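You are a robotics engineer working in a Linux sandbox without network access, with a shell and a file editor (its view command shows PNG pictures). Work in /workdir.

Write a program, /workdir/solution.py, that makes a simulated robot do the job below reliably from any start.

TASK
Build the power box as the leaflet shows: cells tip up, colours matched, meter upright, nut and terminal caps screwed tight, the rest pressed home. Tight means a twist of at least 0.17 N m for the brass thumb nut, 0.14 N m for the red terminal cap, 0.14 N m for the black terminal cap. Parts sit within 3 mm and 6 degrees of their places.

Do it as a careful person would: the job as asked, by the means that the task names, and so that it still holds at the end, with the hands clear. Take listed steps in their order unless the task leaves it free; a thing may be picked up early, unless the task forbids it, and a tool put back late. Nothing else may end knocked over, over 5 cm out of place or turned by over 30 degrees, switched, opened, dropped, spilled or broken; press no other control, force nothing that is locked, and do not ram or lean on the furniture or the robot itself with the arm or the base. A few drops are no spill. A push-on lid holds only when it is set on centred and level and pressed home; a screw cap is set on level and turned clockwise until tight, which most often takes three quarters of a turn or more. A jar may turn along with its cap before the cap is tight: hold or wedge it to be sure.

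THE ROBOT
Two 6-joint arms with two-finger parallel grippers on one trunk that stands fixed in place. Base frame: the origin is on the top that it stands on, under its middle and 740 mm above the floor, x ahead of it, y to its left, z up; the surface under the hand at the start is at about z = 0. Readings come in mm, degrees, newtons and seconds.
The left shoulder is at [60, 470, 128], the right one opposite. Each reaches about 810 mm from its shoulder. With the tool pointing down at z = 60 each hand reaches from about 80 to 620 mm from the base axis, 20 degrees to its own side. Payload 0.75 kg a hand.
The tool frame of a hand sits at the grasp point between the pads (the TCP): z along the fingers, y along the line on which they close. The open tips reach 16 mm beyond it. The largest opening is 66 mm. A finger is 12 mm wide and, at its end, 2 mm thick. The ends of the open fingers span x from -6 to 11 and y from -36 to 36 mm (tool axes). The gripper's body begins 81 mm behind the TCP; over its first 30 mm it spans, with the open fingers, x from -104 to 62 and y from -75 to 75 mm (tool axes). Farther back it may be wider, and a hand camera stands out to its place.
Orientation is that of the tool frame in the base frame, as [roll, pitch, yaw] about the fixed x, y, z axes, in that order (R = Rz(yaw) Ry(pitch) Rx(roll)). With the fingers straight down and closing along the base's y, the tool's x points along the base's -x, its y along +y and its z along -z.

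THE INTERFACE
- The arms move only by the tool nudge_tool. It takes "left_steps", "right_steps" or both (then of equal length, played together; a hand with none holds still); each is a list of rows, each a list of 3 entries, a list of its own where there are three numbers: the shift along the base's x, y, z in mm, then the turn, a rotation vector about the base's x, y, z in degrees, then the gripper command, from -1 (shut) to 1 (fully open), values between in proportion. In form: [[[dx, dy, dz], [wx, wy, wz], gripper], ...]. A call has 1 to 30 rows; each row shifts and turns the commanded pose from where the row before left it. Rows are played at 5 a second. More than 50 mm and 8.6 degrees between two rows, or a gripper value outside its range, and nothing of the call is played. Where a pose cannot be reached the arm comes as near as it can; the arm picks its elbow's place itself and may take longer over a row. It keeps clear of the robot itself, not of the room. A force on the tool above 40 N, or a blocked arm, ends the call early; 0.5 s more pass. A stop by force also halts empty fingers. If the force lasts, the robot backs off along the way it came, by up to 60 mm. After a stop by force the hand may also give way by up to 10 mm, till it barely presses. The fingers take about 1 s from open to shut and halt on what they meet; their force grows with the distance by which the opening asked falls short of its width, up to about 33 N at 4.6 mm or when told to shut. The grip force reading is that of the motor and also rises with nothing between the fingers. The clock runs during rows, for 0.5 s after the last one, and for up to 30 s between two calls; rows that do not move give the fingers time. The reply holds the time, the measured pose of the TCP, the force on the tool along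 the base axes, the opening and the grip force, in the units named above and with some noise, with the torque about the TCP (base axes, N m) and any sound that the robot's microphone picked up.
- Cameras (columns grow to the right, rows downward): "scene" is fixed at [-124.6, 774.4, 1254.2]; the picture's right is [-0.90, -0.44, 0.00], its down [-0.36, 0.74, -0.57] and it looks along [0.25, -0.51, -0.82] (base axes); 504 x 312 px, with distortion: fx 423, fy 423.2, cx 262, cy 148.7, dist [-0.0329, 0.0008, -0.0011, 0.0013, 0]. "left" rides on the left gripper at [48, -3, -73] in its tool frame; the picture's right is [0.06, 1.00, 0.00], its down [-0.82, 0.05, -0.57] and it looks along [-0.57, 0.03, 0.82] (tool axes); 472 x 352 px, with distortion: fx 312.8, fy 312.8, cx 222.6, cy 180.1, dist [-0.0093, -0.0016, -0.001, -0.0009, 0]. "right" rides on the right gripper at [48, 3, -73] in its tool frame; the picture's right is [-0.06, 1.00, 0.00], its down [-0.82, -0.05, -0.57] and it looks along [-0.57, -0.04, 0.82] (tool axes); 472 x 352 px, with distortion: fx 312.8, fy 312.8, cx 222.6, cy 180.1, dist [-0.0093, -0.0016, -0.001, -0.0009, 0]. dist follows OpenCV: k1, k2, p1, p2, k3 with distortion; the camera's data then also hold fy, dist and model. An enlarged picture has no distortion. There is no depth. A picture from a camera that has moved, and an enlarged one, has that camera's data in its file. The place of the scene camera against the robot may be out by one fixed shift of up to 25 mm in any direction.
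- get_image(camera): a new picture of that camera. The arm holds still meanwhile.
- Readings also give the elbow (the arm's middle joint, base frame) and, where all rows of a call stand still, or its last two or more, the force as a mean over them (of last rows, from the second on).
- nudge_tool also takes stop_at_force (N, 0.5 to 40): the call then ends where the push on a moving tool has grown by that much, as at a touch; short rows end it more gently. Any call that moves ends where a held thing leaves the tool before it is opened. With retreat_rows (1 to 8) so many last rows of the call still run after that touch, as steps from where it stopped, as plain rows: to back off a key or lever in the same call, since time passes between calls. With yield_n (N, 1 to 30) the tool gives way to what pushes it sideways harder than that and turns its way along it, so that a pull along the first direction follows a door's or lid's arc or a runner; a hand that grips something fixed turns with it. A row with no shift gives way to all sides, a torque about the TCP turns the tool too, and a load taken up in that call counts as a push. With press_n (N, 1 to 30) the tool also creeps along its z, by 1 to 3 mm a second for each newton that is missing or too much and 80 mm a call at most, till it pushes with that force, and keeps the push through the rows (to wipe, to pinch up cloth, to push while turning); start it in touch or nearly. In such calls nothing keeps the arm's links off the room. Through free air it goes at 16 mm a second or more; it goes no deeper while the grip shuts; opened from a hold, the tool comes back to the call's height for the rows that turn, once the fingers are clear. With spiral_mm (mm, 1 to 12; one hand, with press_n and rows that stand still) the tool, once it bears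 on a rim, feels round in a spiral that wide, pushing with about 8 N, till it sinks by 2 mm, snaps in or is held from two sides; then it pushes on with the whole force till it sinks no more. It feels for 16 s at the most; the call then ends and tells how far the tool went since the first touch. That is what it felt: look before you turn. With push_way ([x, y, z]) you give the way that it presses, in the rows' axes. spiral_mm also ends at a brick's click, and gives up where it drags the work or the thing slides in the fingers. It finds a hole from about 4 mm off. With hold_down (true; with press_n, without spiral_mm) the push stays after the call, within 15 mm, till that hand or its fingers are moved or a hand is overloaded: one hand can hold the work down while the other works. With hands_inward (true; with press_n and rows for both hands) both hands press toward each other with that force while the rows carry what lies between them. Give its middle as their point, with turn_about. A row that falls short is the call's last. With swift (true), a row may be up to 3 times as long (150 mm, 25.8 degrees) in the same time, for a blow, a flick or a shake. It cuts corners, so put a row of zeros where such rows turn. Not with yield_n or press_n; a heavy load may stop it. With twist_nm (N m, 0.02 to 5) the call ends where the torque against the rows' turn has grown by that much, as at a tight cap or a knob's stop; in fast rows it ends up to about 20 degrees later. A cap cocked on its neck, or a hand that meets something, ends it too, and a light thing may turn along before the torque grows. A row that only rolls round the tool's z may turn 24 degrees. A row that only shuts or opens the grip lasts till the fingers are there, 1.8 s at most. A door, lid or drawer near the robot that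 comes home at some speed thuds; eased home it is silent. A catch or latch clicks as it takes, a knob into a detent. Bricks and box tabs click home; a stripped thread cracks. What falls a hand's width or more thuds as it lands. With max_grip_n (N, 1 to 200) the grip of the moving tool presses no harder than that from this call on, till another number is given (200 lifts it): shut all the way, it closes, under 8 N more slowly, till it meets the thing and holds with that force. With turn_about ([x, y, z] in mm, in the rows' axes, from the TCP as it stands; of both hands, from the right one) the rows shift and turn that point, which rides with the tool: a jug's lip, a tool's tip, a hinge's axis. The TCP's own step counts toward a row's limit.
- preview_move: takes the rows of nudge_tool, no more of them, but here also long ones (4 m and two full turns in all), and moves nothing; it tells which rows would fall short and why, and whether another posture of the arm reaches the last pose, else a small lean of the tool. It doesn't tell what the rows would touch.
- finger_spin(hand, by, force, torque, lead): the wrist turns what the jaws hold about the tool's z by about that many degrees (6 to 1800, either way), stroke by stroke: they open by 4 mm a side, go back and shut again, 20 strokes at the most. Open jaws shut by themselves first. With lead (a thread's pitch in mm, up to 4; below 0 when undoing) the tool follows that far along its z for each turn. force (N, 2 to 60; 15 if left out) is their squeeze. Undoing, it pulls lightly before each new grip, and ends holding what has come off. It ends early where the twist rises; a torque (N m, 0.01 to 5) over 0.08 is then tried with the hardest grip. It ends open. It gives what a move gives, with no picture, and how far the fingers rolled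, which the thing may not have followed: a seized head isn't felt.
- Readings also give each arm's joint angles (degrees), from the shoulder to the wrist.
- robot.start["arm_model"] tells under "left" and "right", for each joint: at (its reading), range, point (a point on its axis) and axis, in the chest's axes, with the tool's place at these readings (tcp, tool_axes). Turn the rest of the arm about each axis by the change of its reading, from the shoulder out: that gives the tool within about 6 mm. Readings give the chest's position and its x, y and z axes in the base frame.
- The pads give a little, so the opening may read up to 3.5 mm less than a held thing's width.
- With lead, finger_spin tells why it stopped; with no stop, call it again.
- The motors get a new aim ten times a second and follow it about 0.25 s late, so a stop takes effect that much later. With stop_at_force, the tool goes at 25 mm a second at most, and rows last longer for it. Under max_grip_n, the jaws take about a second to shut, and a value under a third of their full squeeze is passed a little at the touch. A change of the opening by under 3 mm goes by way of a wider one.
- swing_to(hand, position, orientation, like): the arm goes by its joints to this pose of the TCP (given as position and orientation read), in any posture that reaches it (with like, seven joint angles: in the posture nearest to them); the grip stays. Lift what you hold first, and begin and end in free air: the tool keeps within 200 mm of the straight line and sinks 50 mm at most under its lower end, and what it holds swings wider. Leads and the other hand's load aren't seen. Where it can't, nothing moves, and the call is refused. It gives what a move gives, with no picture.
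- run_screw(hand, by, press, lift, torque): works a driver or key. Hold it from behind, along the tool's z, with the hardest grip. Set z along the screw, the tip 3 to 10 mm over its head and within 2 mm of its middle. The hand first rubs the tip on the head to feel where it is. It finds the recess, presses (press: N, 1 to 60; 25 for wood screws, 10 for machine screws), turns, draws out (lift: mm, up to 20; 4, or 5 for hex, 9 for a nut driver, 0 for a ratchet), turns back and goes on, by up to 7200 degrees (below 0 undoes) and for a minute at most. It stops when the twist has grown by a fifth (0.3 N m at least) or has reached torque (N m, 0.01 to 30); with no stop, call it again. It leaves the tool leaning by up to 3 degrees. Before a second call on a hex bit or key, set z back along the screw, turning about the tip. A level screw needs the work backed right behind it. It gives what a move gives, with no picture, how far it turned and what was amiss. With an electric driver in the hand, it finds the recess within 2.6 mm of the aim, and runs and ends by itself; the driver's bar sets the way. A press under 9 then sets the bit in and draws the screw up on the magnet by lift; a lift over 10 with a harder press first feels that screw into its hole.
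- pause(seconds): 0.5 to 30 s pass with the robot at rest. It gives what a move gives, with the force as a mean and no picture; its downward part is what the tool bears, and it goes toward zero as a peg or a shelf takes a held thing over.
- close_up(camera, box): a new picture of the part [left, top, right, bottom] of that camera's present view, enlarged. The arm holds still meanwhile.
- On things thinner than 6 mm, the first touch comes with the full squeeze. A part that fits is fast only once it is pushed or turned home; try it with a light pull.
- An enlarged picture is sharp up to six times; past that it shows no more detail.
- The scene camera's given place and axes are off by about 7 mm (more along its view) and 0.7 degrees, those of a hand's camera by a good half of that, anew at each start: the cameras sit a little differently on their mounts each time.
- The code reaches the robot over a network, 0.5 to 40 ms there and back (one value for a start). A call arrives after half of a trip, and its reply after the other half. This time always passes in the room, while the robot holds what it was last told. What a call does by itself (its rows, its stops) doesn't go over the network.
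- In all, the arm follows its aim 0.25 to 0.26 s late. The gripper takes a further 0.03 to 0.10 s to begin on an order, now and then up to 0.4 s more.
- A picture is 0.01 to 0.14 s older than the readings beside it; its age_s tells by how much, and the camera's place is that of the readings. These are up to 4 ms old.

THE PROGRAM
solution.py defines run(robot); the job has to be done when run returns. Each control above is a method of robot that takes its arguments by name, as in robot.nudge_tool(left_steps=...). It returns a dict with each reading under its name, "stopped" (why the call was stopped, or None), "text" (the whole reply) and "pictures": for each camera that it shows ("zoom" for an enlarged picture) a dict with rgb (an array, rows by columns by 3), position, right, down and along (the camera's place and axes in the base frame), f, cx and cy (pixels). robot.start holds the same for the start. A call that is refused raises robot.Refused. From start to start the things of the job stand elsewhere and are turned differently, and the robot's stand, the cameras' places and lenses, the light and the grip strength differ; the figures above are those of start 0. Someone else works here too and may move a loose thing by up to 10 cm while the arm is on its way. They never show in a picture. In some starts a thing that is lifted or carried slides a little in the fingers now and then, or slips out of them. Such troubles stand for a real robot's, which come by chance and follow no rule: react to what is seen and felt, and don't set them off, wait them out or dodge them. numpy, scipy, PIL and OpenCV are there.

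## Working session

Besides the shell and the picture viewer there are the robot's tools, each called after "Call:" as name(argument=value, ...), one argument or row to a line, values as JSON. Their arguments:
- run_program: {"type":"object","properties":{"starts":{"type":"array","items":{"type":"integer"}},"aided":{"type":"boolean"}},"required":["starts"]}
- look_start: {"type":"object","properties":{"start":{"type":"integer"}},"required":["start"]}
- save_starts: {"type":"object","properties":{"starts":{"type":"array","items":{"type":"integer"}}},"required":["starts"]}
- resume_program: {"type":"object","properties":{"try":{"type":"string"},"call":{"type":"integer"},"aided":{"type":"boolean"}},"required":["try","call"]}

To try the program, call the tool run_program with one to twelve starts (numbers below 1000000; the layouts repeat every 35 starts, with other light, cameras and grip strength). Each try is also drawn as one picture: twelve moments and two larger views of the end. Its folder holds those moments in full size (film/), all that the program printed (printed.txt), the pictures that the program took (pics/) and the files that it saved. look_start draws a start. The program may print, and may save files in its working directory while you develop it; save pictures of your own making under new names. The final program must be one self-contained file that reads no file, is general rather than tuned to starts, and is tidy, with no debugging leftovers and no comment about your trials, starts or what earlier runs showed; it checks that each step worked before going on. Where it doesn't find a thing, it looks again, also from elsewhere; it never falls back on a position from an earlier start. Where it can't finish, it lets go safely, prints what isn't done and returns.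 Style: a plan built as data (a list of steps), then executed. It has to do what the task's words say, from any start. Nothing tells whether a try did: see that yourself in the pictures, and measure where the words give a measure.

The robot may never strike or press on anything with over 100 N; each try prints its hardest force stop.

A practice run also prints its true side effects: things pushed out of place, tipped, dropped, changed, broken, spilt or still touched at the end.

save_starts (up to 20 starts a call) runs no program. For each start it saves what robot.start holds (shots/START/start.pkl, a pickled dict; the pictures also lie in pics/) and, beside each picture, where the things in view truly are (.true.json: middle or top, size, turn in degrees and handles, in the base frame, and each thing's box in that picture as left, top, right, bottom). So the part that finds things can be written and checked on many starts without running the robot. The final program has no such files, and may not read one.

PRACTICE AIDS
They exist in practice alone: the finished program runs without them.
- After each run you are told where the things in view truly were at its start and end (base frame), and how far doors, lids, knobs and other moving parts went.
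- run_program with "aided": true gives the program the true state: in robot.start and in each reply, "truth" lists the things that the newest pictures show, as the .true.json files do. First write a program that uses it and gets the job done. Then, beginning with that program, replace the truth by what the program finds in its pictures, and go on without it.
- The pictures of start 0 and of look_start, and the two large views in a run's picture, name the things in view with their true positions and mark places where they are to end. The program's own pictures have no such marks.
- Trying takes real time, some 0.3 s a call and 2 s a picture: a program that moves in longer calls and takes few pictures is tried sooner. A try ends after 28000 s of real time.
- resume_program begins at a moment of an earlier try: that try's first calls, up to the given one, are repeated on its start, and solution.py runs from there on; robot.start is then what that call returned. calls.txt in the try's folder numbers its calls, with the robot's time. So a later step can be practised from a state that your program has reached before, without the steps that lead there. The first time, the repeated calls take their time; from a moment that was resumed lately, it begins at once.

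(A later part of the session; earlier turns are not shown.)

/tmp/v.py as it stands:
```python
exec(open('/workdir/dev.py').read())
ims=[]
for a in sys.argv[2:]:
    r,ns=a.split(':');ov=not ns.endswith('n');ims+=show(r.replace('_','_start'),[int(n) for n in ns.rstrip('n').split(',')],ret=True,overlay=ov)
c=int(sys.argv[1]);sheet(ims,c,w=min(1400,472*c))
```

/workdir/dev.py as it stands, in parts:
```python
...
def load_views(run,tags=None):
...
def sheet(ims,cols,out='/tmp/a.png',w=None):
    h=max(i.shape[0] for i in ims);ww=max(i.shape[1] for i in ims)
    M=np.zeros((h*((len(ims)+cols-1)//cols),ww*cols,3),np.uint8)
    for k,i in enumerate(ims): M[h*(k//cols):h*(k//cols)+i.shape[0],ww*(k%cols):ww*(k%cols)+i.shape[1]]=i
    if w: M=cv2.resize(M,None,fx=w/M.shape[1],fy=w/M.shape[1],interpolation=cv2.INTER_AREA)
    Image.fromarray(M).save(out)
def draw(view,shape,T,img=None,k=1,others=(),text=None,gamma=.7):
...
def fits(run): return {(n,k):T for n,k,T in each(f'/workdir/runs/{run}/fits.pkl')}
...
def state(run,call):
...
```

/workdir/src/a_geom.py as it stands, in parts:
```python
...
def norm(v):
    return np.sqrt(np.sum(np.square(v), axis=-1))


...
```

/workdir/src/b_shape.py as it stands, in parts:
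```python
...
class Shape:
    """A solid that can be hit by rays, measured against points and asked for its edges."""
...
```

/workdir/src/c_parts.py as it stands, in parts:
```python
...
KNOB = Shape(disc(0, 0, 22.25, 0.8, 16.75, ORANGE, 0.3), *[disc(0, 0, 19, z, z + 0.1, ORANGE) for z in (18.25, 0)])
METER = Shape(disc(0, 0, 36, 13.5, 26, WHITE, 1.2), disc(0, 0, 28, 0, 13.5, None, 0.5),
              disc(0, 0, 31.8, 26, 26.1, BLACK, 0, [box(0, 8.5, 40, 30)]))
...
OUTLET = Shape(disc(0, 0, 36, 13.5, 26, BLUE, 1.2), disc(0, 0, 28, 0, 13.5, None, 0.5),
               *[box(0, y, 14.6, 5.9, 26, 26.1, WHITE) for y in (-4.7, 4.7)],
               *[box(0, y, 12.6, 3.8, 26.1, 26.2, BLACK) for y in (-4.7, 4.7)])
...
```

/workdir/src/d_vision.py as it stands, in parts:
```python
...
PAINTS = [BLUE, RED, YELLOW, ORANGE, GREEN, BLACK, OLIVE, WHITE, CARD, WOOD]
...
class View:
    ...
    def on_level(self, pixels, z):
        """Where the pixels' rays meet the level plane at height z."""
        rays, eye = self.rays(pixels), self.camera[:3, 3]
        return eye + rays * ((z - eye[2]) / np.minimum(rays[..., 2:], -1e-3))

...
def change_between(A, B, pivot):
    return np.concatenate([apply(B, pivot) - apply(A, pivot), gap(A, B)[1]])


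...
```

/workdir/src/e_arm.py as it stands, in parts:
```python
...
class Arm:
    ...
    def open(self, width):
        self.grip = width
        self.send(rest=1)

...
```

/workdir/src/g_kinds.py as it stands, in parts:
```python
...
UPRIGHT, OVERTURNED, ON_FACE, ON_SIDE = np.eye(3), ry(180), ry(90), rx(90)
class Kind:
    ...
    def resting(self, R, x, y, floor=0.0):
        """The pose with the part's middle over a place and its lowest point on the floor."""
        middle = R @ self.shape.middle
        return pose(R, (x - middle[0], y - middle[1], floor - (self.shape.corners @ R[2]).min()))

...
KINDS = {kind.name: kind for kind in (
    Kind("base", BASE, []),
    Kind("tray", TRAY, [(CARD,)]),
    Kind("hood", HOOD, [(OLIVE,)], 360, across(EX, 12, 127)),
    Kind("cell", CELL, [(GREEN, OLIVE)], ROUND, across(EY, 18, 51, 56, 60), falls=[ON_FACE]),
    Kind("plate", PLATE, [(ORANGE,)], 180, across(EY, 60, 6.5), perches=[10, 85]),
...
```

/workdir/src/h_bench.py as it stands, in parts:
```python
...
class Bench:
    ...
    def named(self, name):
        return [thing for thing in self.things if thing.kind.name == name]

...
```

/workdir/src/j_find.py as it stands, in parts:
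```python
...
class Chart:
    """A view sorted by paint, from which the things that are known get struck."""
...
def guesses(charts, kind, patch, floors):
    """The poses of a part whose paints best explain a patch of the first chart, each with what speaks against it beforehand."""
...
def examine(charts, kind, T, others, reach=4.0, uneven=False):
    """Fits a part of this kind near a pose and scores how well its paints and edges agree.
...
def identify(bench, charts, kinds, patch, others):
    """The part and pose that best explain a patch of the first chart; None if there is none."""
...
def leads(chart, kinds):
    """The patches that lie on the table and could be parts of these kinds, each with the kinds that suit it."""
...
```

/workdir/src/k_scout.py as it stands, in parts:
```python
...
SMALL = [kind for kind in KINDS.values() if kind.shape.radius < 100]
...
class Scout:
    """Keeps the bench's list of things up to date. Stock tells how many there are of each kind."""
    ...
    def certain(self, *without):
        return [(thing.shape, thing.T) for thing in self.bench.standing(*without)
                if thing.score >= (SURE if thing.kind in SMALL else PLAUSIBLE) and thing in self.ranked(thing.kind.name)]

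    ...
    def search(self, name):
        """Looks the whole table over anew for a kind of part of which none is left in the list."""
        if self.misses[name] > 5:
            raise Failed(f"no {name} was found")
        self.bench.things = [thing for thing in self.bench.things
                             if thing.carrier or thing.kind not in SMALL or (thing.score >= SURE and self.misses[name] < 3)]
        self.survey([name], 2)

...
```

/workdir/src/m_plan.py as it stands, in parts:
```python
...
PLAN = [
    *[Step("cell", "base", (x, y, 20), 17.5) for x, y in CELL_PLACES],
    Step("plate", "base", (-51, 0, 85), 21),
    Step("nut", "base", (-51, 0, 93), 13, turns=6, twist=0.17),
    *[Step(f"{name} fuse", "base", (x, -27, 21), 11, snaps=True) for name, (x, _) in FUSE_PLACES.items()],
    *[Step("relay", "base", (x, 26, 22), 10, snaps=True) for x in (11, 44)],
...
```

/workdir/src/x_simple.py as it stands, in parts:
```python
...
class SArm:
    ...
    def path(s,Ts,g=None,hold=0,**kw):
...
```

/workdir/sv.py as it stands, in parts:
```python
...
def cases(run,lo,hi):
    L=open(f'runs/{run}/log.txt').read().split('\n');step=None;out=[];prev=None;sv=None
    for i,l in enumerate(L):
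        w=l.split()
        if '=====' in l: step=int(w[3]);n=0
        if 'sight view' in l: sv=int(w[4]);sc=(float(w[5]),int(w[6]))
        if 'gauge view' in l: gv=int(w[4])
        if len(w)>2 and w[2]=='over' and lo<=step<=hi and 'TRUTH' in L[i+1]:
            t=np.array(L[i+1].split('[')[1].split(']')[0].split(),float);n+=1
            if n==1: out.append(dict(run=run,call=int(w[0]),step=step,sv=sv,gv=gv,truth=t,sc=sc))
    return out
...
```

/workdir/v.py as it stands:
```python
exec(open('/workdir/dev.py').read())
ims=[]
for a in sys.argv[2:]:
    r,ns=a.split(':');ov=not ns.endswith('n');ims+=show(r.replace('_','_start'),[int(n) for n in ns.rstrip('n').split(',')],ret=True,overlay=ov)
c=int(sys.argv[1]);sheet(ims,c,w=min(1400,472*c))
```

```bash
cd /workdir && Q=1 W=260 X='witness|travel' ./rng 053_416 821 1273 | sed -E "s/survey ([0-9]+) \[.*('meter[^']*').*/survey \1 \2/" | head -50; echo; Q=1 W=200 X='witness|travel|twist|stroke|sight' ./rng 053_420 975 1117 | head -60; grep PRESSED runs/053_start420/log.txt
```

```text
821 ===== 17 meter
821 route meter 47 [('right', '[126.3 -299.4 33.2 | 178.1 17.8 13.7]', '[346.5 -0.5 136.0 | 179.8 18.1 -122.7]')]
823 locate meter view 332 0.71 1.0 known 0.64 best meter 0.77 [-0.59 -1.51 0.38 -0.62 0.59 0.08] [124.1 -302.6 -1.4 | -1.7 1.6 44.4]
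826 between view 333 0.6 1.0 [-0.22 0.26 0.43 0.21 0.47 0.29]
827 gripped 34.5 of 36
828 > r{30} [ 214.45 -180.84 98.89] F [ 7.2 11.4 -0.2] M [-0.28, 0.13, 0.06] w 0.0 25.9 STOP stopped in row 13 (right hand): the held thing left the tool; the commanded pose is now the measured one stopped in row 13 (right hand): the held thing left the tool; 
828 FELL the meter slipped out of the fingers [192.4 -122.7 -35.1 | -9.7 -6.8 91.6]
828 TROUBLE the meter slipped out of the fingers 
832 survey 1 'meter 0.51 215,-153'
838 STUDY meter view 336 0.29 1.0 known 0.51 best black cap 0.53 [-5.97 7.58 5.06 -1.17 -0.81 -2.83] [209.2 -146.4 4.6 | -0.6 2.6 0.5]
838 TROUBLE the meter is not where it was seen 
849 survey 2 'meter 0.51 212,-148'
855 STUDY meter view 348 0.34 1.0 known 0.51 best black cap 0.53 [-2.58 2.84 5.31 0.94 -2.96 63.26] [209.7 -145.8 4.8 | 0.4 2.1 -11.2]
855 TROUBLE the meter is not where it was seen 
949 survey 17 'meter 0.46 135,-125'
956 STUDY meter view 425 0.35 1.0 known 0.46 best meter 0.35 [ -1.75 2.49 -0.39 -0.43 -0.12 -15.73] [134.1 -122.6 -0.2 | 1.6 -1.3 -52.4]
956 TROUBLE the meter is not where it was seen 
1023 survey 12 'meter 0.39 387,469'
1029 STUDY meter view 480 0.33 1.0 known 0.39 best meter 0.34 [ 15.98 -5.03 0. -0.22 1.45 -79. ] [403.0 464.2 -0.0 | 0.2 -0.3 -172.9]
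1029 TROUBLE the meter is not where it was seen 
1122 survey 16 'meter 0.38 367,212 lying'
1128 STUDY meter view 558 0.23 0.86 known 0.38 best charger 0.21 [ -17.15 -4.56 0.45 -22.16 -115.35 116.18] [350.2 207.7 5.3 | -0.3 0.0 92.7]
1128 TROUBLE the meter is not where it was seen 
1197 survey 15 'meter 0.36 131,-126'
1204 STUDY meter view 613 0.34 1.0 known 0.36 best meter 0.34 [-0.44 -2.52 0.68 -0.55 0.01 1.12] [131.8 -129.7 0.5 | -0.4 -1.8 -35.4]
1204 TROUBLE the meter is not where it was seen 
1273 CAPPED
1273 USAGE 334 MB 360.07

984 TRUTH black cap [-2.64 -3.54 -2.89] yaw -3.0 tilt 3 [125.0, 145.0] carrier [356.0, -28.0, 85.0] -88.0
993 sink 10.94 left 1.86 bearing 4.59
996 PRESSED hood [-0.46 -0.63 -0.29] []
1004 sink 11.32 left 3.6 bearing 4.69
1007 PRESSED meter [-0.25 -0.4 1.4 ] []
1015 sink 11.3 left 0.88 bearing 3.04
1018 PRESSED outlet [ 0.56 -0.58 -1.36] []
1026 sink 11.87 left 2.02 bearing 2.17
1027 sink 2.02 left 2.1 bearing 5.85
1030 PRESSED knob [ 0.17 0.7 -0.45] []
1038 sink 12.27 left 1.63 bearing 3.24
1039 sink 1.63 left 1.65 bearing 4.51
1042 PRESSED hood [ 0.28 -0.28 -0.6 ] []
1044 RESEAT
1044 route hood 42 [('right', '[347.6 -33.6 153.7 | 179.9 9.9 -177.9]', '[347.6 -33.6 153.7 | 179.9 9.9 -177.9]')]
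1046 locate hood view 331 0.61 0.15 known 1.0 best hood 0.67 [ 2.88 -0.1 -0.52 -0.1 -3.24 -0.2 ] [355.8 -33.5 15.1 | 4.2 -0.1 -88.1]
1051 between view 332 0.53 0.12 [ 1.59 1.1 -1.04 0.82 -0.33 0.19]
1052 gripped 11.8 of 12
1055 gauge view 333 0.37 [-1.33 0.33 0.12 -1.12 1.33 1.13]
1058 sink 8.02 left 2.57 bearing 1.15
1059 sink 2.57 left 2.37 bearing 0.89
1060 sink 2.37 left 1.16 bearing 3.79
1060 put [459.9 -307.2 -1.8 | -0.1 -0.4 -150.4] [460.0 -310.0 0.0 | 0.0 0.0 -150.0]
1063 route hood 39 [('right', '[460.3 -307.9 138.3 | 180.0 9.0 120.0]', '[347.6 -33.6 153.7 | 179.9 9.9 -177.9]')]
1067 locate hood view 335 0.73 0.31 known 1.0 best hood 0.79 [ 0.01 -0.12 -0.98 0.09 0.08 -0.48] [459.8 -307.2 -1.0 | -0.1 -0.0 -150.5]
1072 between view 336 0.71 0.28 [ 1.32 -0.49 -1.11 -0.15 -0.95 0.27]
1073 gripped 11.8 of 12
1078 gauge view 339 0.42 [-0.5 -0.21 -0.13 -0.12 0.5 0.12]
1081 gauge view 340 0.6 [ 0.25 -0. -0.17 -0.19 -0.33 0. ]
1082 over [-0.3 1.1 11.9 | 0.4 0.6 -0.0] [0. 0.] 6.8
1082 TRUTH hood [ 1.96 -2.03 15. ] yaw -89.0 tilt 1 [26.0, 164.0] carrier [360.0, -29.0, 53.0] -89.0
1083 sink 8.87 left 3.33 bearing -0.68
1084 sink 3.33 left 1.83 bearing -4.24
1085 sink 1.83 left 1.15 bearing -1.12
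1085 SUNK hood 0 3.85 [0.9 1.7 4.1 | 0.3 0.2 -0.2] drift [0.87 1.74]
1086 pushed 4.0 [1.6 1.1 -1.9 | -0.0 -0.1 -0.2] -2.63
1087 > r{2} [363.86 -32.32 147.97] F [10. 16.3 7. ] M [-0.18, 0.05, -0.03] w 11.8 32.8 heard: snap
1087 pushed 4.0 [-0.6 1.0 -3.4 | 0.1 0.1 0.0] -4.28
1089 gauge view 342 0.61 [-0. 0. 0. -0.12 -0.5 0.13]
1090 entered [-2.6 2.9 -4.0 | 0.3 1.2 -0.2] ['snap']
1090 TRUTH hood [0. 0. 0.] yaw -89.0 tilt 0 [12.0, 148.0] carrier [360.0, -29.0, 53.0] -89.0
1090 let go [2. 3. 4. 5. 6.]
1097 sink 13.14 left 4.54 bearing 0.43
1098 sink 4.54 left 2.59 bearing 0.35
1099 sink 2.59 left 2.23 bearing 1.58
1102 PRESSED hood [ 1.23 -1.09 -0.11] []
1111 sink 13.34 left 2.8 bearing 4.85
1114 PRESSED hood [ 0.6 -0.63 0.57] []
1117 END ['snap', 'snap', 'snap', 'snap', 'snap', 'snap', 'snap', 'snap', 'snap', 'snap', 'pop', 'snap', 'pop', 'snap'] 0
1117 USAGE 316 MB 99.0
 738  788.6   PRESSED hood [ 0.42  1.52 -0.08] []
 899  973.6   PRESSED hood [-0.03 -1.05  0.8 ] ['snap']
 996 1099.0   PRESSED hood [-0.46 -0.63 -0.29] []
1007 1110.7   PRESSED meter [-0.25 -0.4   1.4 ] []
1018 1121.6   PRESSED outlet [ 0.56 -0.58 -1.36] []
1030 1137.0   PRESSED knob [ 0.17  0.7  -0.45] []
1042 1150.4   PRESSED hood [ 0.28 -0.28 -0.6 ] []
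1102 1209.6   PRESSED hood [ 1.23 -1.09 -0.11] []
1114 1220.0   PRESSED hood [ 0.6  -0.63  0.57] []
```

```bash
cd /workdir && ./py v.py 4 053_416:334,335,336,337,338,348,349,350n 053_416:336,337,338
```

```text
(no output)
```

View /tmp/a.png

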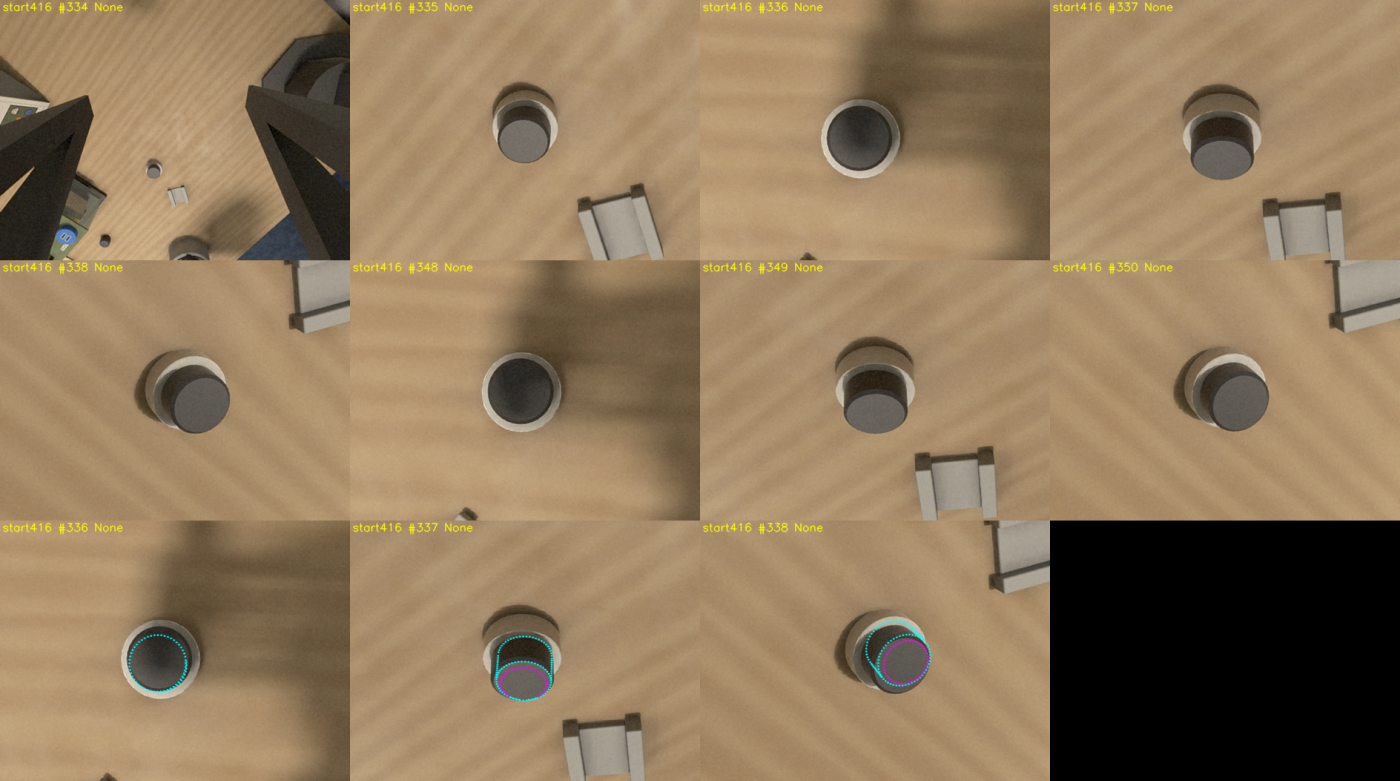

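```bash
cd /workdir && cat src/d_vision.py | sed -n 1,235p; sed -n 1,134p src/b_shape.py
```

```text
# ---------------------------------------------------------------- pictures and model fitting

PIXEL_ORIGIN = 0.5
TONE_AXES = np.array([[1 / 3, 1 / 3, 1 / 3], [1.0, -1.0, 0.0], [0.45, 0.45, -0.9]], np.float32)
PAINTS = [BLUE, RED, YELLOW, ORANGE, GREEN, BLACK, OLIVE, WHITE, CARD, WOOD]
UNSEEN = len(PAINTS)


def tone(rgb):
    """Log brightness and two colour differences, the latter nearly free of shadows."""
    return np.log(np.asarray(rgb, np.float32) + 12) @ TONE_AXES.T


def paint(rgb):
    """Sorts white balanced colours by paint, as places in PAINTS."""
    light, red, warm = np.moveaxis(tone(rgb), -1, 0)
    rules = [warm < -0.1, (red > 0.36) & (warm < 1.08 * red), (warm > 0.6) & (warm > 2.3 * red) & (red > 0), red > 0.4,
             (red < -0.13) & (warm > 0.5 * red + 0.08), (light < 3.65) | (light + 2 * warm < 4.6) & (warm < 0.3),
             (warm - 4 * red > 0.2) & (red < 0.03) & (warm > 0.18), warm < 0.17, (red < 0.125) | (warm < 0.26), light > 0]
    return np.select(rules, range(len(PAINTS)), UNSEEN).astype(np.uint8)


class View:
    """One picture without distortion, its camera's pose, and a mask of what the fingers hide."""

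    def __init__(self, picture, camera=None):
        self.rgb, self.f = np.ascontiguousarray(picture["rgb"]), picture["f"]
        self.centre = np.array([picture["cx"], picture["cy"]]) - PIXEL_ORIGIN
        self.size = np.array(self.rgb.shape[1::-1])
        u, _, v = np.linalg.svd(np.column_stack([picture[k] for k in ("right", "down", "along")]))
        self.read = pose(u @ v, picture["position"])
        self.camera = self.read if camera is None else camera
        self.hidden = np.zeros(self.rgb.shape[:2], np.uint8)
        self.smooth = cv2.GaussianBlur(self.rgb.astype(np.float32), (0, 0), 0.8)
        self.tones = {}

    def tone(self, blur):
        if blur not in self.tones:
            self.tones[blur] = tone(cv2.GaussianBlur(self.rgb.astype(np.float32), (0, 0), blur))
        return self.tones[blur]

    def placed(self, camera, masked=True):
        """The same picture with its camera's pose given in another frame."""
        other = copy.copy(self)
        other.camera, other.hidden = camera, self.hidden * masked
        return other

    def project(self, points):
        local = apply(inv(self.camera), points)
        return local[..., :2] / np.maximum(local[..., 2:], 1.0) * self.f + self.centre

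    def rays(self, pixels):
        flat = (np.asarray(pixels, float) - self.centre) / self.f
        return np.concatenate([flat, np.ones_like(flat[..., :1])], -1) @ self.camera[:3, :3].T

    def on_level(self, pixels, z):
        """Where the pixels' rays meet the level plane at height z."""
        rays, eye = self.rays(pixels), self.camera[:3, 3]
        return eye + rays * ((z - eye[2]) / np.minimum(rays[..., 2:], -1e-3))

    def shows(self, pixels, border=3):
        u, v = np.clip(np.round(pixels), 0, self.size - 1).astype(int).T
        return np.all((pixels > border) & (pixels < self.size - 1 - border), axis=-1) & (self.hidden[v, u] == 0)

    def scale(self, point):
        """Pixels for each mm at a point."""
        return self.f / max(apply(inv(self.camera), point)[2], 20.0)


def square(centre, half, stride=1.0):
    steps = np.arange(-half, half + 1) * stride
    return np.dstack(np.meshgrid(steps, steps)) + centre


def sample(image, pixels):
    return cv2.remap(image, pixels.astype(np.float32), None, cv2.INTER_LINEAR, borderMode=cv2.BORDER_REPLICATE)


def render(bodies, eye, rays):
    """Depth, shaded colour and body number along each ray; bodies are (shape, pose) pairs."""
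    depth, colour, owner = np.full(len(rays), np.inf), np.full((len(rays), 3), np.nan), np.full(len(rays), -1)
    ways = unit(rays)
    for number, (shape, T) in enumerate(bodies):
        middle = apply(T, shape.middle) - eye
        some = np.flatnonzero(middle @ middle - (ways @ middle) ** 2 < shape.radius ** 2)
        if len(some):
            t, prism, flat = shape.cast(apply(inv(T), eye), rays[some] @ T[:3, :3])
            first = t < depth[some]
            light = np.where(flat[first], 0.65 + 0.35 * abs(T[2, 2]), 0.9 - 0.25 * abs(T[2, 2]))
            some = some[first]
            depth[some], colour[some], owner[some] = t[first], shape.colours[prism[first]] * light[:, None], number
    return depth, colour, owner


def outline_of(view, shape, T, others=(), ground=WOOD, pitch=7.0):
    """The edges of a body that the view should show, about pitch pixels apart."""
    if shape is Jaws:
        return Outline(view, *Jaws(view.opening).rims(), T)
    eye, bodies = view.camera[:3, 3], [(shape, T), *others]
    spacing = 1.5 ** round(math.log(max(pitch / view.scale(apply(T, shape.middle)), 0.7), 1.5))
    outside, points, ways = shape.edges(apply(inv(T), eye), spacing)
    rays = apply(T, outside) - eye
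    across = np.cross(unit(rays), ways @ T[:3, :3].T)
    keep = view.shows(view.project(rays + eye)) & (norm(across) > 0.2)
    keep[keep] = (1 - render(bodies, eye, rays[keep])[0]) * norm(rays[keep]) < 0.3
    points, ways, rays, across = points[keep], ways[keep], rays[keep], unit(across[keep])
    far = norm(rays)
    aside = across * np.maximum(0.1, 0.6 * far / view.f)[:, None]
    depth, colour, _ = render(bodies, eye, np.concatenate([rays - aside, rays + aside]))
    if ground is not None:
        colour[np.isinf(depth)] = ground
    step = np.diff(tone(colour).reshape(2, len(rays), 3), axis=0)[0]
    solid = (depth.reshape(2, len(rays)) - 1) * far < 1 + 6 * norm(aside)
    keep = solid.any(0) & ~((norm(step) < 0.05) & solid.all(0))
    return Outline(view, points[keep], ways[keep], step[keep], T)


class Outline:
    """Edge points of one body in one view, with the change of tone that is expected across each."""

    def __init__(self, view, points, ways, step, T):
        keep = view.shows(view.project(apply(T, points)))
        self.view, self.points, self.ways, step = view, points[keep], ways[keep], step[keep]
        self.signed, coloured = norm(step) > 0.2, norm(step[:, 1:]) > 0.35
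        self.stress = np.where(coloured[:, None], [0.5, 1, 1], 1).astype(np.float32)[:, None]
        self.step = np.where(self.signed[:, None], unit(step * self.stress[:, 0]), 0.0).astype(np.float32)
        self.weight = np.where(self.signed, np.where(coloured, 1.5, 1.0), np.where(np.isnan(step[:, 0]), 1.0, 0.3))

    def pixels(self, T):
        """Pixel and unit normal of each point."""
        at = self.view.project(apply(T, self.points))
        along = unit(self.view.project(apply(T, self.points + 0.1 * self.ways)) - at)
        return at, np.column_stack([-along[:, 1], along[:, 0]])

    def strength(self, slope, blur):
        """How well slopes of tone (points by places by 3) look like these edges, as a step of tone."""
        slope = slope * self.stress
        size = norm(slope) + 1e-6
        along = np.maximum(np.sum(slope * self.step[:, None], -1), 0)
        return np.where(self.signed[:, None], along * np.minimum(1.5 * along / size, 1), size) * 2.5 * math.hypot(blur, 1.2)

    def seek(self, T, reach):
        """Up to three edges near each point: their offsets along its normal and their worth from 0 to 1."""
        at, normal = self.pixels(T)
        offsets = np.arange(-reach - 2, reach + 3.0)
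        grid = at[:, None] + normal[:, None] * offsets[:, None]
        side = normal[:, None, ::-1] * [1.6, -1.6]
        smooth = self.view.smooth
        rgb = (sample(smooth, grid) + sample(smooth, grid + side) + sample(smooth, grid - side)) / 3
        level = cv2.blur(rgb, (9, 1), borderType=cv2.BORDER_REPLICATE) + 12
        change = (rgb[:, 2:] - rgb[:, :-2]) / 2
        strength = self.strength(change / level[:, 1:-1] @ TONE_AXES.T, 0.8)
        steep = norm(change @ TONE_AXES.T)
        left, mid, right = steep[:, :-2], steep[:, 1:-1], steep[:, 2:]
        worth = np.where((mid >= left) & (mid > right), strength[:, 1:-1] ** 2, 0)
        worth = worth / (worth + 0.22 ** 2)
        place = offsets[2:-2] + 0.5 * (right - left) / np.maximum(2 * mid - left - right, 1e-6)
        best = np.argsort(-worth, axis=1)[:, :3]
        return at, normal, np.take_along_axis(place, best, 1), np.take_along_axis(worth, best, 1)

    def slide(self, T, reach):
        """The shift in the picture, up to reach pixels, under which the edges fit best, and how well."""
        at, normal = self.pixels(T)
        stride = max(1.5, reach / 14)
        blur = 1.2 if stride < 2.5 else 2.5
        steps = np.arange(-reach, reach + 0.1, stride)
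        shifts = np.stack(np.meshgrid(steps, steps), -1).reshape(-1, 2)
        grid, image = at[:, None] + shifts, self.view.tone(blur)
        slope = (sample(image, grid + normal[:, None]) - sample(image, grid - normal[:, None])) / 2
        worth = self.strength(slope, blur) ** 2
        score = self.weight @ (worth / (worth + 0.4 ** 2)) / self.weight.sum()
        best = np.argmax(score * (1 - 0.1 * (norm(shifts) / reach) ** 2))
        return shifts[best], score[best]


Fit = namedtuple("Fit", "T score count information")


def spread(shifts, turns, axes=np.eye(3)):
    """Information on a pose whose shifts and turns along the given axes are known that well."""
    frame = np.kron(np.eye(2), axes[:3, :3])
    return frame @ np.diag(np.concatenate([np.ones(3) * shifts, np.ones(3) * turns]) ** -2.0) @ frame.T


def moved(T, pivot, change):
    """The pose after a shift and a turn (six numbers) about a point of its body."""
    return shift(*change[:3]) @ about(rot(change[3:]), apply(T, pivot)) @ T


def change_between(A, B, pivot):
    return np.concatenate([apply(B, pivot) - apply(A, pivot), gap(A, B)[1]])


def edge_slopes(view, points, normals, pivot):
    """Pixels that each edge point moves along its normal for each mm and degree that its body moves."""
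    R = view.camera[:3, :3]
    local = (points - view.camera[:3, 3]) @ R
    depth = local[:, 2:]
    push = np.column_stack([normals, -np.sum(normals * local[:, :2], 1) / depth[:, 0]]) * (view.f / depth) @ R.T
    return np.column_stack([push, np.radians(np.cross(points - pivot, push))])


def fit(views, shape, guess, prior, others=(), reaches=(10, 5, 3), ground=WOOD, start=None, pitch=7.0):
    """The pose near a guess at which the shape's edges lie on edges of the pictures."""
    T, score, count, seen = (guess if start is None else start), 0.0, 0, np.zeros((6, 6))
    for reach in reaches:
        outlines = [o for o in (outline_of(v, shape, T, others, ground, pitch) for v in views) if len(o.points) > 5]
        if not outlines:
            return Fit(T, 0.0, 0, np.zeros((6, 6)))
        sought = [o.seek(T, reach) for o in outlines]
        weights = np.concatenate([o.weight for o in outlines])
        worth = np.concatenate([s[3] for s in sought])
        count = len(weights)
        for width in np.maximum(reach * np.array([0.6, 0.45, 0.3, 0.2]), 0.8):
            misses = np.concatenate([place - np.sum((o.view.project(apply(T, o.points)) - at) * normal, 1)[:, None]
                                     for o, (at, normal, place, _) in zip(outlines, sought)])
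            J = np.concatenate([edge_slopes(o.view, apply(T, o.points), s[1], apply(T, shape.middle))
                                for o, s in zip(outlines, sought)])
            share = worth * np.exp(-0.5 * np.minimum((misses / width) ** 2, 60))
            share *= (weights / (share.sum(1) + 0.25))[:, None] / (width ** 2 * max(1.0, count / 150))
            seen = J.T @ (J * share.sum(1)[:, None])
            pull = J.T @ np.sum(share * misses, 1) + prior @ change_between(T, guess, shape.middle)
            T = moved(T, shape.middle, np.linalg.solve(seen + prior, pull))
        score = weights @ np.max(worth * np.exp(-0.5 * np.minimum((misses / 1.3) ** 2, 60)), 1) / weights.sum()
    return Fit(T, score, count, seen)


def slid(view, shape, T, reach, others=(), ground=WOOD):
    """The pose moved across the view, by up to reach mm, to where its edges fit best, and how well."""
    middle = apply(T, shape.middle)
    scale = view.scale(middle)
    outline = outline_of(view, shape, T, others, ground, max(8.0, shape.radius * scale / 10))
    if len(outline.points) < 8:
        return T, 0.0
    pixels, score = outline.slide(T, max(3.0, reach * scale))
# ---------------------------------------------------------------- shapes made of upright prisms

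Prism = namedtuple("Prism", "round x y a b z0 z1 colour bevel holes")


def box(x, y, length, width, z0=0, z1=0, colour=None, bevel=0.0, holes=()):
    return Prism(False, x, y, length / 2, width / 2, z0, z1, colour, bevel, holes)


def disc(x, y, diameter, z0=0, z1=0, colour=None, bevel=0.0, holes=()):
    return Prism(True, x, y, diameter / 2, diameter / 2, z0, z1, colour, bevel, holes)


class Shape:
    """A solid that can be hit by rays, measured against points and asked for its edges."""

    def __init__(self, *prisms):
        self.prisms = prisms
        self.owners = [i for i, p in enumerate(prisms) for _ in p.holes]
        outlines = list(prisms) + [h for p in prisms for h in p.holes]
        self.round = np.array([p.round for p in outlines])
        self.plan = np.array([(p.x, p.y, p.a, p.b) for p in outlines], float)
        self.heights = np.array([(p.z0, p.z1) for p in prisms], float)
        self.colours = np.array([p.colour or (np.nan,) * 3 for p in prisms], float)
        self.low = np.min([(p.x - p.a, p.y - p.b, p.z0) for p in prisms], axis=0)
        self.high = np.max([(p.x + p.a, p.y + p.b, p.z1) for p in prisms], axis=0)
        self.middle, self.radius = (self.low + self.high) / 2, norm(self.high - self.low) / 2
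        self.corners = np.array(list(itertools.product(*zip(self.low, self.high))))
        self.samples = {}

    def placed(self, x, y, z):
        """Its prisms at another place, without their holes."""
        return [p._replace(x=p.x + x, y=p.y + y, z0=p.z0 + z, z1=p.z1 + z, holes=()) for p in self.prisms]

    def cast(self, eye, rays):
        """For each ray the depth of its first hit, the prism hit, and whether on a flat end."""
        rays = np.where(np.abs(rays) < 1e-9, 1e-9, rays).T
        enter = np.empty((len(self.plan), rays.shape[1]))
        leave = np.empty_like(enter)
        x, y, a, b = (self.plan[~self.round] - [eye[0], eye[1], 0, 0]).T[:, :, None]
        tx, ty, wx, wy = x / rays[0], y / rays[1], a / np.abs(rays[0]), b / np.abs(rays[1])
        enter[~self.round], leave[~self.round] = np.maximum(tx - wx, ty - wy), np.minimum(tx + wx, ty + wy)
        x, y, a, b = (self.plan[self.round] - [eye[0], eye[1], 0, 0]).T[:, :, None]
        flat = rays[0] ** 2 + rays[1] ** 2
        t = (x * rays[0] + y * rays[1]) / flat
        w = t * t - (x * x + y * y - a * a) / flat
        w = np.where(w > 0, np.sqrt(np.abs(w)), -1.0)
        enter[self.round], leave[self.round] = t - w, t + w
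        n = len(self.prisms)
        tz = (self.heights.mean(1) - eye[2])[:, None] / rays[2]
        wz = np.diff(self.heights) / 2 / np.abs(rays[2])
        near, far = np.maximum(enter[:n], tz - wz), np.minimum(leave[:n], tz + wz)
        for hole, i in enumerate(self.owners, n):
            near[i] = np.where((enter[hole] <= near[i]) & (near[i] < leave[hole]), leave[hole], near[i])
        near[(near > far) | (near < 0)] = np.inf
        hit, each = near.argmin(0), np.arange(rays.shape[1])
        return near[hit, each], hit, near[hit, each] == (tz - wz)[hit, each]

    def distance(self, points):
        """Distance of each point from the solid, holes ignored; below 0 inside."""
        n = len(self.prisms)
        x, y, a, b = self.plan[:n].T[:, :, None]
        dx, dy = np.abs(points[:, 0] - x), np.abs(points[:, 1] - y)
        square = np.hypot(np.maximum(dx - a, 0), np.maximum(dy - b, 0)) + np.minimum(np.maximum(dx - a, dy - b), 0)
        side = np.where(self.round[:n, None], np.hypot(dx, dy) - a, square)
        up = np.abs(points[:, 2] - self.heights.mean(1)[:, None]) - np.diff(self.heights) / 2
        return (np.hypot(np.maximum(side, 0), np.maximum(up, 0)) + np.minimum(np.maximum(side, up), 0)).min(0)

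    def cloud(self):
        """Points on the tops and walls, close enough together to keep a finger out."""
        points = []
        for p in (p for p in self.prisms if p.z1 - p.z0 > 0.5):
            step = 5.0 if max(p.a, p.b) < 45 else 9.0
            xs, ys = (np.linspace(-half, half, int(2 * half / step) + 2) for half in (p.a, p.b))
            top = np.array(list(itertools.product(xs, ys)))
            rim = top[(np.abs(top) > [p.a - 0.01, p.b - 0.01]).any(1)]
            if p.round:
                rim = np.array([rz(a)[:2, 0] for a in np.linspace(0, 360, int(p.a) + 5, endpoint=False)]) * p.a
                top = np.vstack([rim, top[norm(top) < p.a - 2]])
            layers = [(top, p.z1)] + [(rim, z) for z in np.arange(p.z1 - 2 * step, p.z0 - 0.1, -2 * step)]
            points += [np.column_stack([flat + [p.x, p.y], np.full(len(flat), z)]) for flat, z in layers]
        return np.concatenate(points)

    def creases(self, spacing):
        """Points on all rims and corners: place, direction, the two face normals and the bevel."""
        if spacing not in self.samples:
            rows = []

            def line(start, way, length, n1, n2, bevel):
                count = max(2, int(length / spacing + 0.37))
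                rows.extend([*(start + way * length * (i + 1) / (count + 1)), *way, *n1, *n2, bevel]
                            for i in range(count))

            for p in self.prisms:
                ends = [(p.z1, EZ)] + ([(p.z0, -EZ)] if p.z1 - p.z0 > 1.5 else [])
                for o, out in [(p, 1)] + [(h, -1) for h in p.holes]:
                    c = np.array([o.x, o.y, 0.0])
                    if o.round:
                        count = max(10, int(2 * math.pi * o.a / spacing + 0.37))
                        for (z, up), i in itertools.product(ends, range(count)):
                            n, t, _ = rz(360 * i / count).T
                            rows.append([*(c + n * o.a + EZ * z), *t, *(n * out), *up, o.bevel])
                        continue
                    for n, t, a, b in ((EX, EY, o.a, o.b), (EY, -EX, o.b, o.a), (-EX, -EY, o.a, o.b), (-EY, EX, o.b, o.a)):
                        for z, up in ends:
                            line(c + n * a - t * b + EZ * z, t, 2 * b, n * out, up, o.bevel)
                        if p.z1 - p.z0 > 4:
                            line(c + n * a + t * b + EZ * p.z0, EZ, p.z1 - p.z0, n * out, t * out, o.bevel)
            self.samples[spacing] = np.array(rows)
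        return self.samples[spacing]

    def edges(self, eye, spacing):
        """Edge points as seen from the eye: place just outside, place on the bevel, direction."""
        rows = self.creases(spacing)
        sharp, way, n1, n2, bevel = rows[:, :3], rows[:, 3:6], rows[:, 6:9], rows[:, 9:12], rows[:, 12:]
        front1, front2 = np.sum((eye - sharp) * n1, 1) > 0, np.sum((eye - sharp) * n2, 1) > 0
        out = unit(np.cross(way, eye - sharp))
        out *= np.sign(np.sum(out * (n1 + n2), 1))[:, None]
        out = np.where((front1 & front2)[:, None], unit(n1 + n2), out)
        seen = front1 | front2
        found = [((sharp + 0.02 * (n1 + n2))[seen], (sharp + bevel * (out - n1 - n2))[seen], way[seen])]
        for p in self.prisms:
            away = math.hypot(eye[0] - p.x, eye[1] - p.y)
            if p.round and p.z1 - p.z0 > 3 and away > p.a * 1.05:
                count = max(2, int((p.z1 - p.z0) / spacing + 0.37))
                axis = np.array([p.x, p.y, 0]) + np.linspace(p.z0, p.z1, count + 2)[1:-1, None] * EZ
                for side in (1, -1):
                    turn = heading(eye - axis[0]) + side * math.degrees(math.acos(p.a / away))
                    out = rz(turn)[:, 0]
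                    found.append((axis + out * (p.a + 0.02), axis + out * p.a, np.tile(EZ, (count, 1))))
        return [np.concatenate(column) for column in zip(*found)]
```

```bash
cd /workdir && cat > /tmp/t.py <<'E'
exec(open('/workdir/dev.py').read())
B=state('053_start416',830)
S=Scout.__new__(Scout);S.bench=B;S.stock=Counter([s.part for s in PLAN]+['base','tray']);S.refuted=[];S.misses=Counter()
p=B.named('meter')[0];B.things.remove(p)
V={v.number:v for v in load_views('053_start416',lambda d,n:334<=n<=350)}
for v in V.values(): v.arm.gains=[a for a in B.arms if a.hand==v.hand][0].gains
K=KINDS['meter'];ims=[]
for ns in ([335],[347],[336,337,338],[348,349,350]):
    ch=[Chart(V[n],S.certain()) for n in ns]
    T=K.resting(OVERTURNED,210,-146);m=examine(ch,K,T,S.certain());print(ns,'true',round(m.score,2),PS(m.T),[np.round(a[2:],2) for a in DBG['alt'][-(6 if len(ns)>1 else 1):]][:1])
    for q,k in leads(ch[0],SMALL):
        if norm(ch[0].view.on_level(q.pixel,20)[:2]-[210,-146])>25: continue
        o=sorted((g for kind in k for g in guesses(ch,kind,q,[0])),key=lambda g:-g[0])
        print('  ',len(q.colours),[(round(s,2),kk.name,round(T[2,2])) for s,d,kk,T in o[:11]],[(i,round(g[0],2)) for i,g in enumerate(o) if g[2] is K and g[3][2,2]<-.9][:1])
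        t=identify(B,ch,k,q,S.certain());print('   ->',t and (t.kind.name,round(t.score,2),PS(t.T)))
    ims+=[draw(c.view,K.shape,m.T) for c in ch]+[np.array(PAINTS+[(255,0,255)],np.uint8)[c.paints] for c in ch]
sheet([i[80:280,130:340] for i in ims],8,w=1500)
E
./py /tmp/t.py 2>&1 | sed 's/np.float64//g'
```

```text
[335] true 0.52 [213.6 -148.7 26.7 | 178.1 2.6 -91.1] [array([0.4 , 0.59, 1.  ])]
   2 [((0.73), 'meter', 1), ((0.69), 'meter', 0), ((0.67), 'meter', 1), ((0.66), 'relay', 1), ((0.65), 'black cap', 1), ((0.62), 'charger', 1), ((0.61), 'relay', 1), ((0.6), 'meter', 0), ((0.59), 'black cap', 0), ((0.58), 'meter', 1), ((0.57), 'relay', 0)] [(38, (0.26))]
   -> ('meter', (0.51), '[215.0 -153.7 -0.5 | 0.5 3.4 3.4]')
   1 [((0.66), 'relay', 1), ((0.6), 'relay', 1), ((0.6), 'black cap', 1), ((0.56), 'relay', 0), ((0.56), 'black cap', 0), ((0.5), 'relay', -1), ((0.5), 'black cap', 0), ((0.5), 'relay', 0), ((0.44), 'black cap', 0), ((0.44), 'relay', 0), ((0.43), 'relay', -1)] []
   -> ('relay', (0.39), '[234.4 -160.2 12.9 | 114.5 88.4 -99.1]')
[347] true 0.0 [210.0 -146.0 26.1 | 180.0 0.0 180.0] [array([0., 0., 0.])]
[336, 337, 338] true 0.57 [212.4 -147.6 24.5 | 178.4 -2.1 146.8] [array([0.47, 0.63, 1.  ])]
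   2 [((0.82), 'black cap', 1), ((0.76), 'relay', 0), ((0.76), 'black cap', 0), ((0.74), 'relay', 1), ((0.7), 'relay', 0), ((0.7), 'black cap', 0), ((0.67), 'relay', 1), ((0.65), 'relay', 0), ((0.65), 'black cap', 0), ((0.6), 'relay', -1), ((0.59), 'black cap', 0)] [(23, (0.36))]
   -> ('black cap', (0.51), '[211.7 -155.9 22.1 | 151.4 61.0 -122.3]')
   1 [((0.83), 'black cap', 1), ((0.76), 'relay', 0), ((0.76), 'black cap', 0), ((0.72), 'relay', 1), ((0.71), 'relay', 0), ((0.7), 'black cap', 0), ((0.66), 'relay', 1), ((0.65), 'relay', 0), ((0.65), 'black cap', 0), ((0.59), 'relay', 0), ((0.59), 'black cap', 0)] []
   -> ('black cap', (0.51), '[211.6 -155.9 21.9 | 153.6 62.9 -120.7]')
[348, 349, 350] true 0.57 [212.3 -147.4 24.5 | -179.1 -1.4 90.6] [array([0.47, 0.63, 1.  ])]
   2 [((0.82), 'black cap', 1), ((0.76), 'black cap', 0), ((0.76), 'relay', 0), ((0.73), 'relay', 1), ((0.71), 'black cap', 0), ((0.71), 'relay', 0), ((0.66), 'relay', 1), ((0.65), 'relay', 0), ((0.64), 'black cap', 0), ((0.59), 'relay', -1), ((0.59), 'relay', 0)] [(26, (0.34))]
   -> ('black cap', (0.47), '[212.4 -144.9 2.3 | -0.2 -0.1 -3.2]')
   1 [((0.83), 'black cap', 1), ((0.76), 'relay', 0), ((0.76), 'black cap', 0), ((0.73), 'relay', 1), ((0.71), 'relay', 0), ((0.7), 'black cap', 0), ((0.66), 'relay', 1), ((0.65), 'black cap', 0), ((0.65), 'relay', 0), ((0.59), 'black cap', 0), ((0.59), 'relay', -1)] []
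   -> ('black cap', (0.51), '[212.0 -155.7 23.7 | 160.4 58.3 -110.6]')
```

```bash
cd /workdir && sed -i 's/disc(0, 0, 28, 0, 13.5, None, 0.5)/disc(0, 0, 28, 0, 13.5, BLACK, 0.5)/' src/c_parts.py && ./py /tmp/t.py 2>&1 | sed 's/np.float64//g' | cut -c1-200; cp /tmp/a.png /tmp/b.png
cat > /tmp/t2.py <<'E'
exec(open('/workdir/dev.py').read())
import copy as cp
def old(K):
    k=cp.copy(K);k.shape=Shape(*[p._replace(colour=None) if i==1 else p for i,p in enumerate(K.shape.prisms)]);return k
O={n:old(KINDS[n]) for n in('meter','outlet')};R=[];ims=[]
for run in sorted(glob.glob('runs/053*')):
    run=os.path.basename(run);F={k:T for k,T in fits(run).items() if k[1] in O}
    log=open(f'runs/{run}/log.txt').read();B=state(run,700)
    for v in load_views(run,lambda d,n:any(k[0]==n for k in F)):
        m=re.search(r'(locate|between|INSPECT)[a-z ]* view %d '%v.number,log)
        if not m: continue
        v.arm.gains=[a for a in B.arms if a.hand==v.hand][0].gains
        (n,name),T=[(k,T) for k,T in F.items() if k[0]==v.number][0]
        if m[1]=='INSPECT': continue
        a,b=(examine([Chart(v)],K,T,[],2) for K in (O[name],KINDS[name]))
        R.append((name,m[1],a.score,b.score,*change_between(a.T,b.T,METER.middle)))
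        if name=='outlet' and len(ims)<8: ims.append(draw(v,OUTLET,b.T))
for key in sorted({r[:2] for r in R}):
    X=np.array([r[2:] for r in R if r[:2]==key]);print(key,len(X),'mean',X.mean(0),'min',X.min(0)[:2],'max',np.abs(X).max(0)[2:])
sheet(ims,4,w=1400)
E
./py /tmp/t2.py
```

```text
[335] true 0.57 [213.6 -148.8 27.0 | 178.2 2.1 -94.5] [array([0.62, 0.55, 1.  ])]
   2 [((0.72), 'meter', 1), ((0.66), 'relay', 1), ((0.66), 'meter', 1), ((0.65), 'meter', 0), ((0.65), 'black cap', 1), ((0.62), 'charger', 1), ((0.61), 'relay', 1), ((0.59), 'black cap', 0), ((0.59),
   -> ('meter', (0.5), '[215.1 -154.0 -0.4 | 0.1 3.1 5.1]')
   1 [((0.66), 'relay', 1), ((0.6), 'relay', 1), ((0.6), 'black cap', 1), ((0.56), 'relay', 0), ((0.56), 'black cap', 0), ((0.5), 'relay', -1), ((0.5), 'black cap', 0), ((0.5), 'relay', 0), ((0.44), '
   -> ('relay', (0.39), '[234.4 -160.2 12.9 | 114.5 88.4 -99.1]')
[347] true 0.0 [210.0 -146.0 26.1 | 180.0 0.0 180.0] [array([0., 0., 0.])]
[336, 337, 338] true 0.69 [212.2 -147.3 24.4 | 179.2 -1.0 143.4] [array([0.81, 0.62, 1.  ])]
   2 [((0.82), 'black cap', 1), ((0.76), 'relay', 0), ((0.76), 'black cap', 0), ((0.74), 'relay', 1), ((0.7), 'relay', 0), ((0.7), 'black cap', 0), ((0.68), 'meter', -1), ((0.67), 'relay', 1), ((0.65)
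   -> ('meter', (0.63), '[212.2 -147.4 24.4 | 178.9 -1.2 139.2]')
   1 [((0.83), 'black cap', 1), ((0.76), 'relay', 0), ((0.76), 'black cap', 0), ((0.72), 'relay', 1), ((0.71), 'relay', 0), ((0.7), 'black cap', 0), ((0.66), 'relay', 1), ((0.65), 'relay', 0), ((0.65)
   -> ('black cap', (0.51), '[211.6 -155.9 21.9 | 153.6 62.9 -120.7]')
[348, 349, 350] true 0.69 [212.1 -147.2 24.6 | -179.7 -0.7 79.5] [array([0.8 , 0.61, 1.  ])]
   2 [((0.82), 'black cap', 1), ((0.76), 'black cap', 0), ((0.76), 'relay', 0), ((0.73), 'relay', 1), ((0.71), 'black cap', 0), ((0.71), 'relay', 0), ((0.68), 'meter', -1), ((0.66), 'relay', 1), ((0.6
   -> ('meter', (0.63), '[212.1 -147.3 24.6 | -179.9 -1.0 98.4]')
   1 [((0.83), 'black cap', 1), ((0.76), 'relay', 0), ((0.76), 'black cap', 0), ((0.73), 'relay', 1), ((0.71), 'relay', 0), ((0.7), 'black cap', 0), ((0.66), 'relay', 1), ((0.65), 'black cap', 0), ((0
   -> ('black cap', (0.51), '[212.0 -155.7 23.7 | 160.4 58.3 -110.6]')
('meter', 'between') 12 mean [ 0.57  0.57 -0.    0.01 -0.    0.03  0.01 -0.01] min [0.4  0.39] max [0.04 0.04 0.05 0.27 0.25 0.08]
('meter', 'locate') 13 mean [ 0.61  0.6   0.02  0.    0.01  0.04 -0.14 -0.03] min [0.03 0.03] max [0.17 0.07 0.2  0.79 1.23 0.24]
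('outlet', 'between') 12 mean [ 0.8   0.8  -0.01  0.    0.01  0.02  0.02  0.  ] min [0.74 0.73] max [0.06 0.03 0.06 0.13 0.11 0.04]
('outlet', 'locate') 14 mean [ 0.72  0.72  0.2  -0.25  0.02 -0.01  0.03 -0.29] min [0. 0.] max [2.75 3.27 0.09 0.31 0.2  4.14]
```

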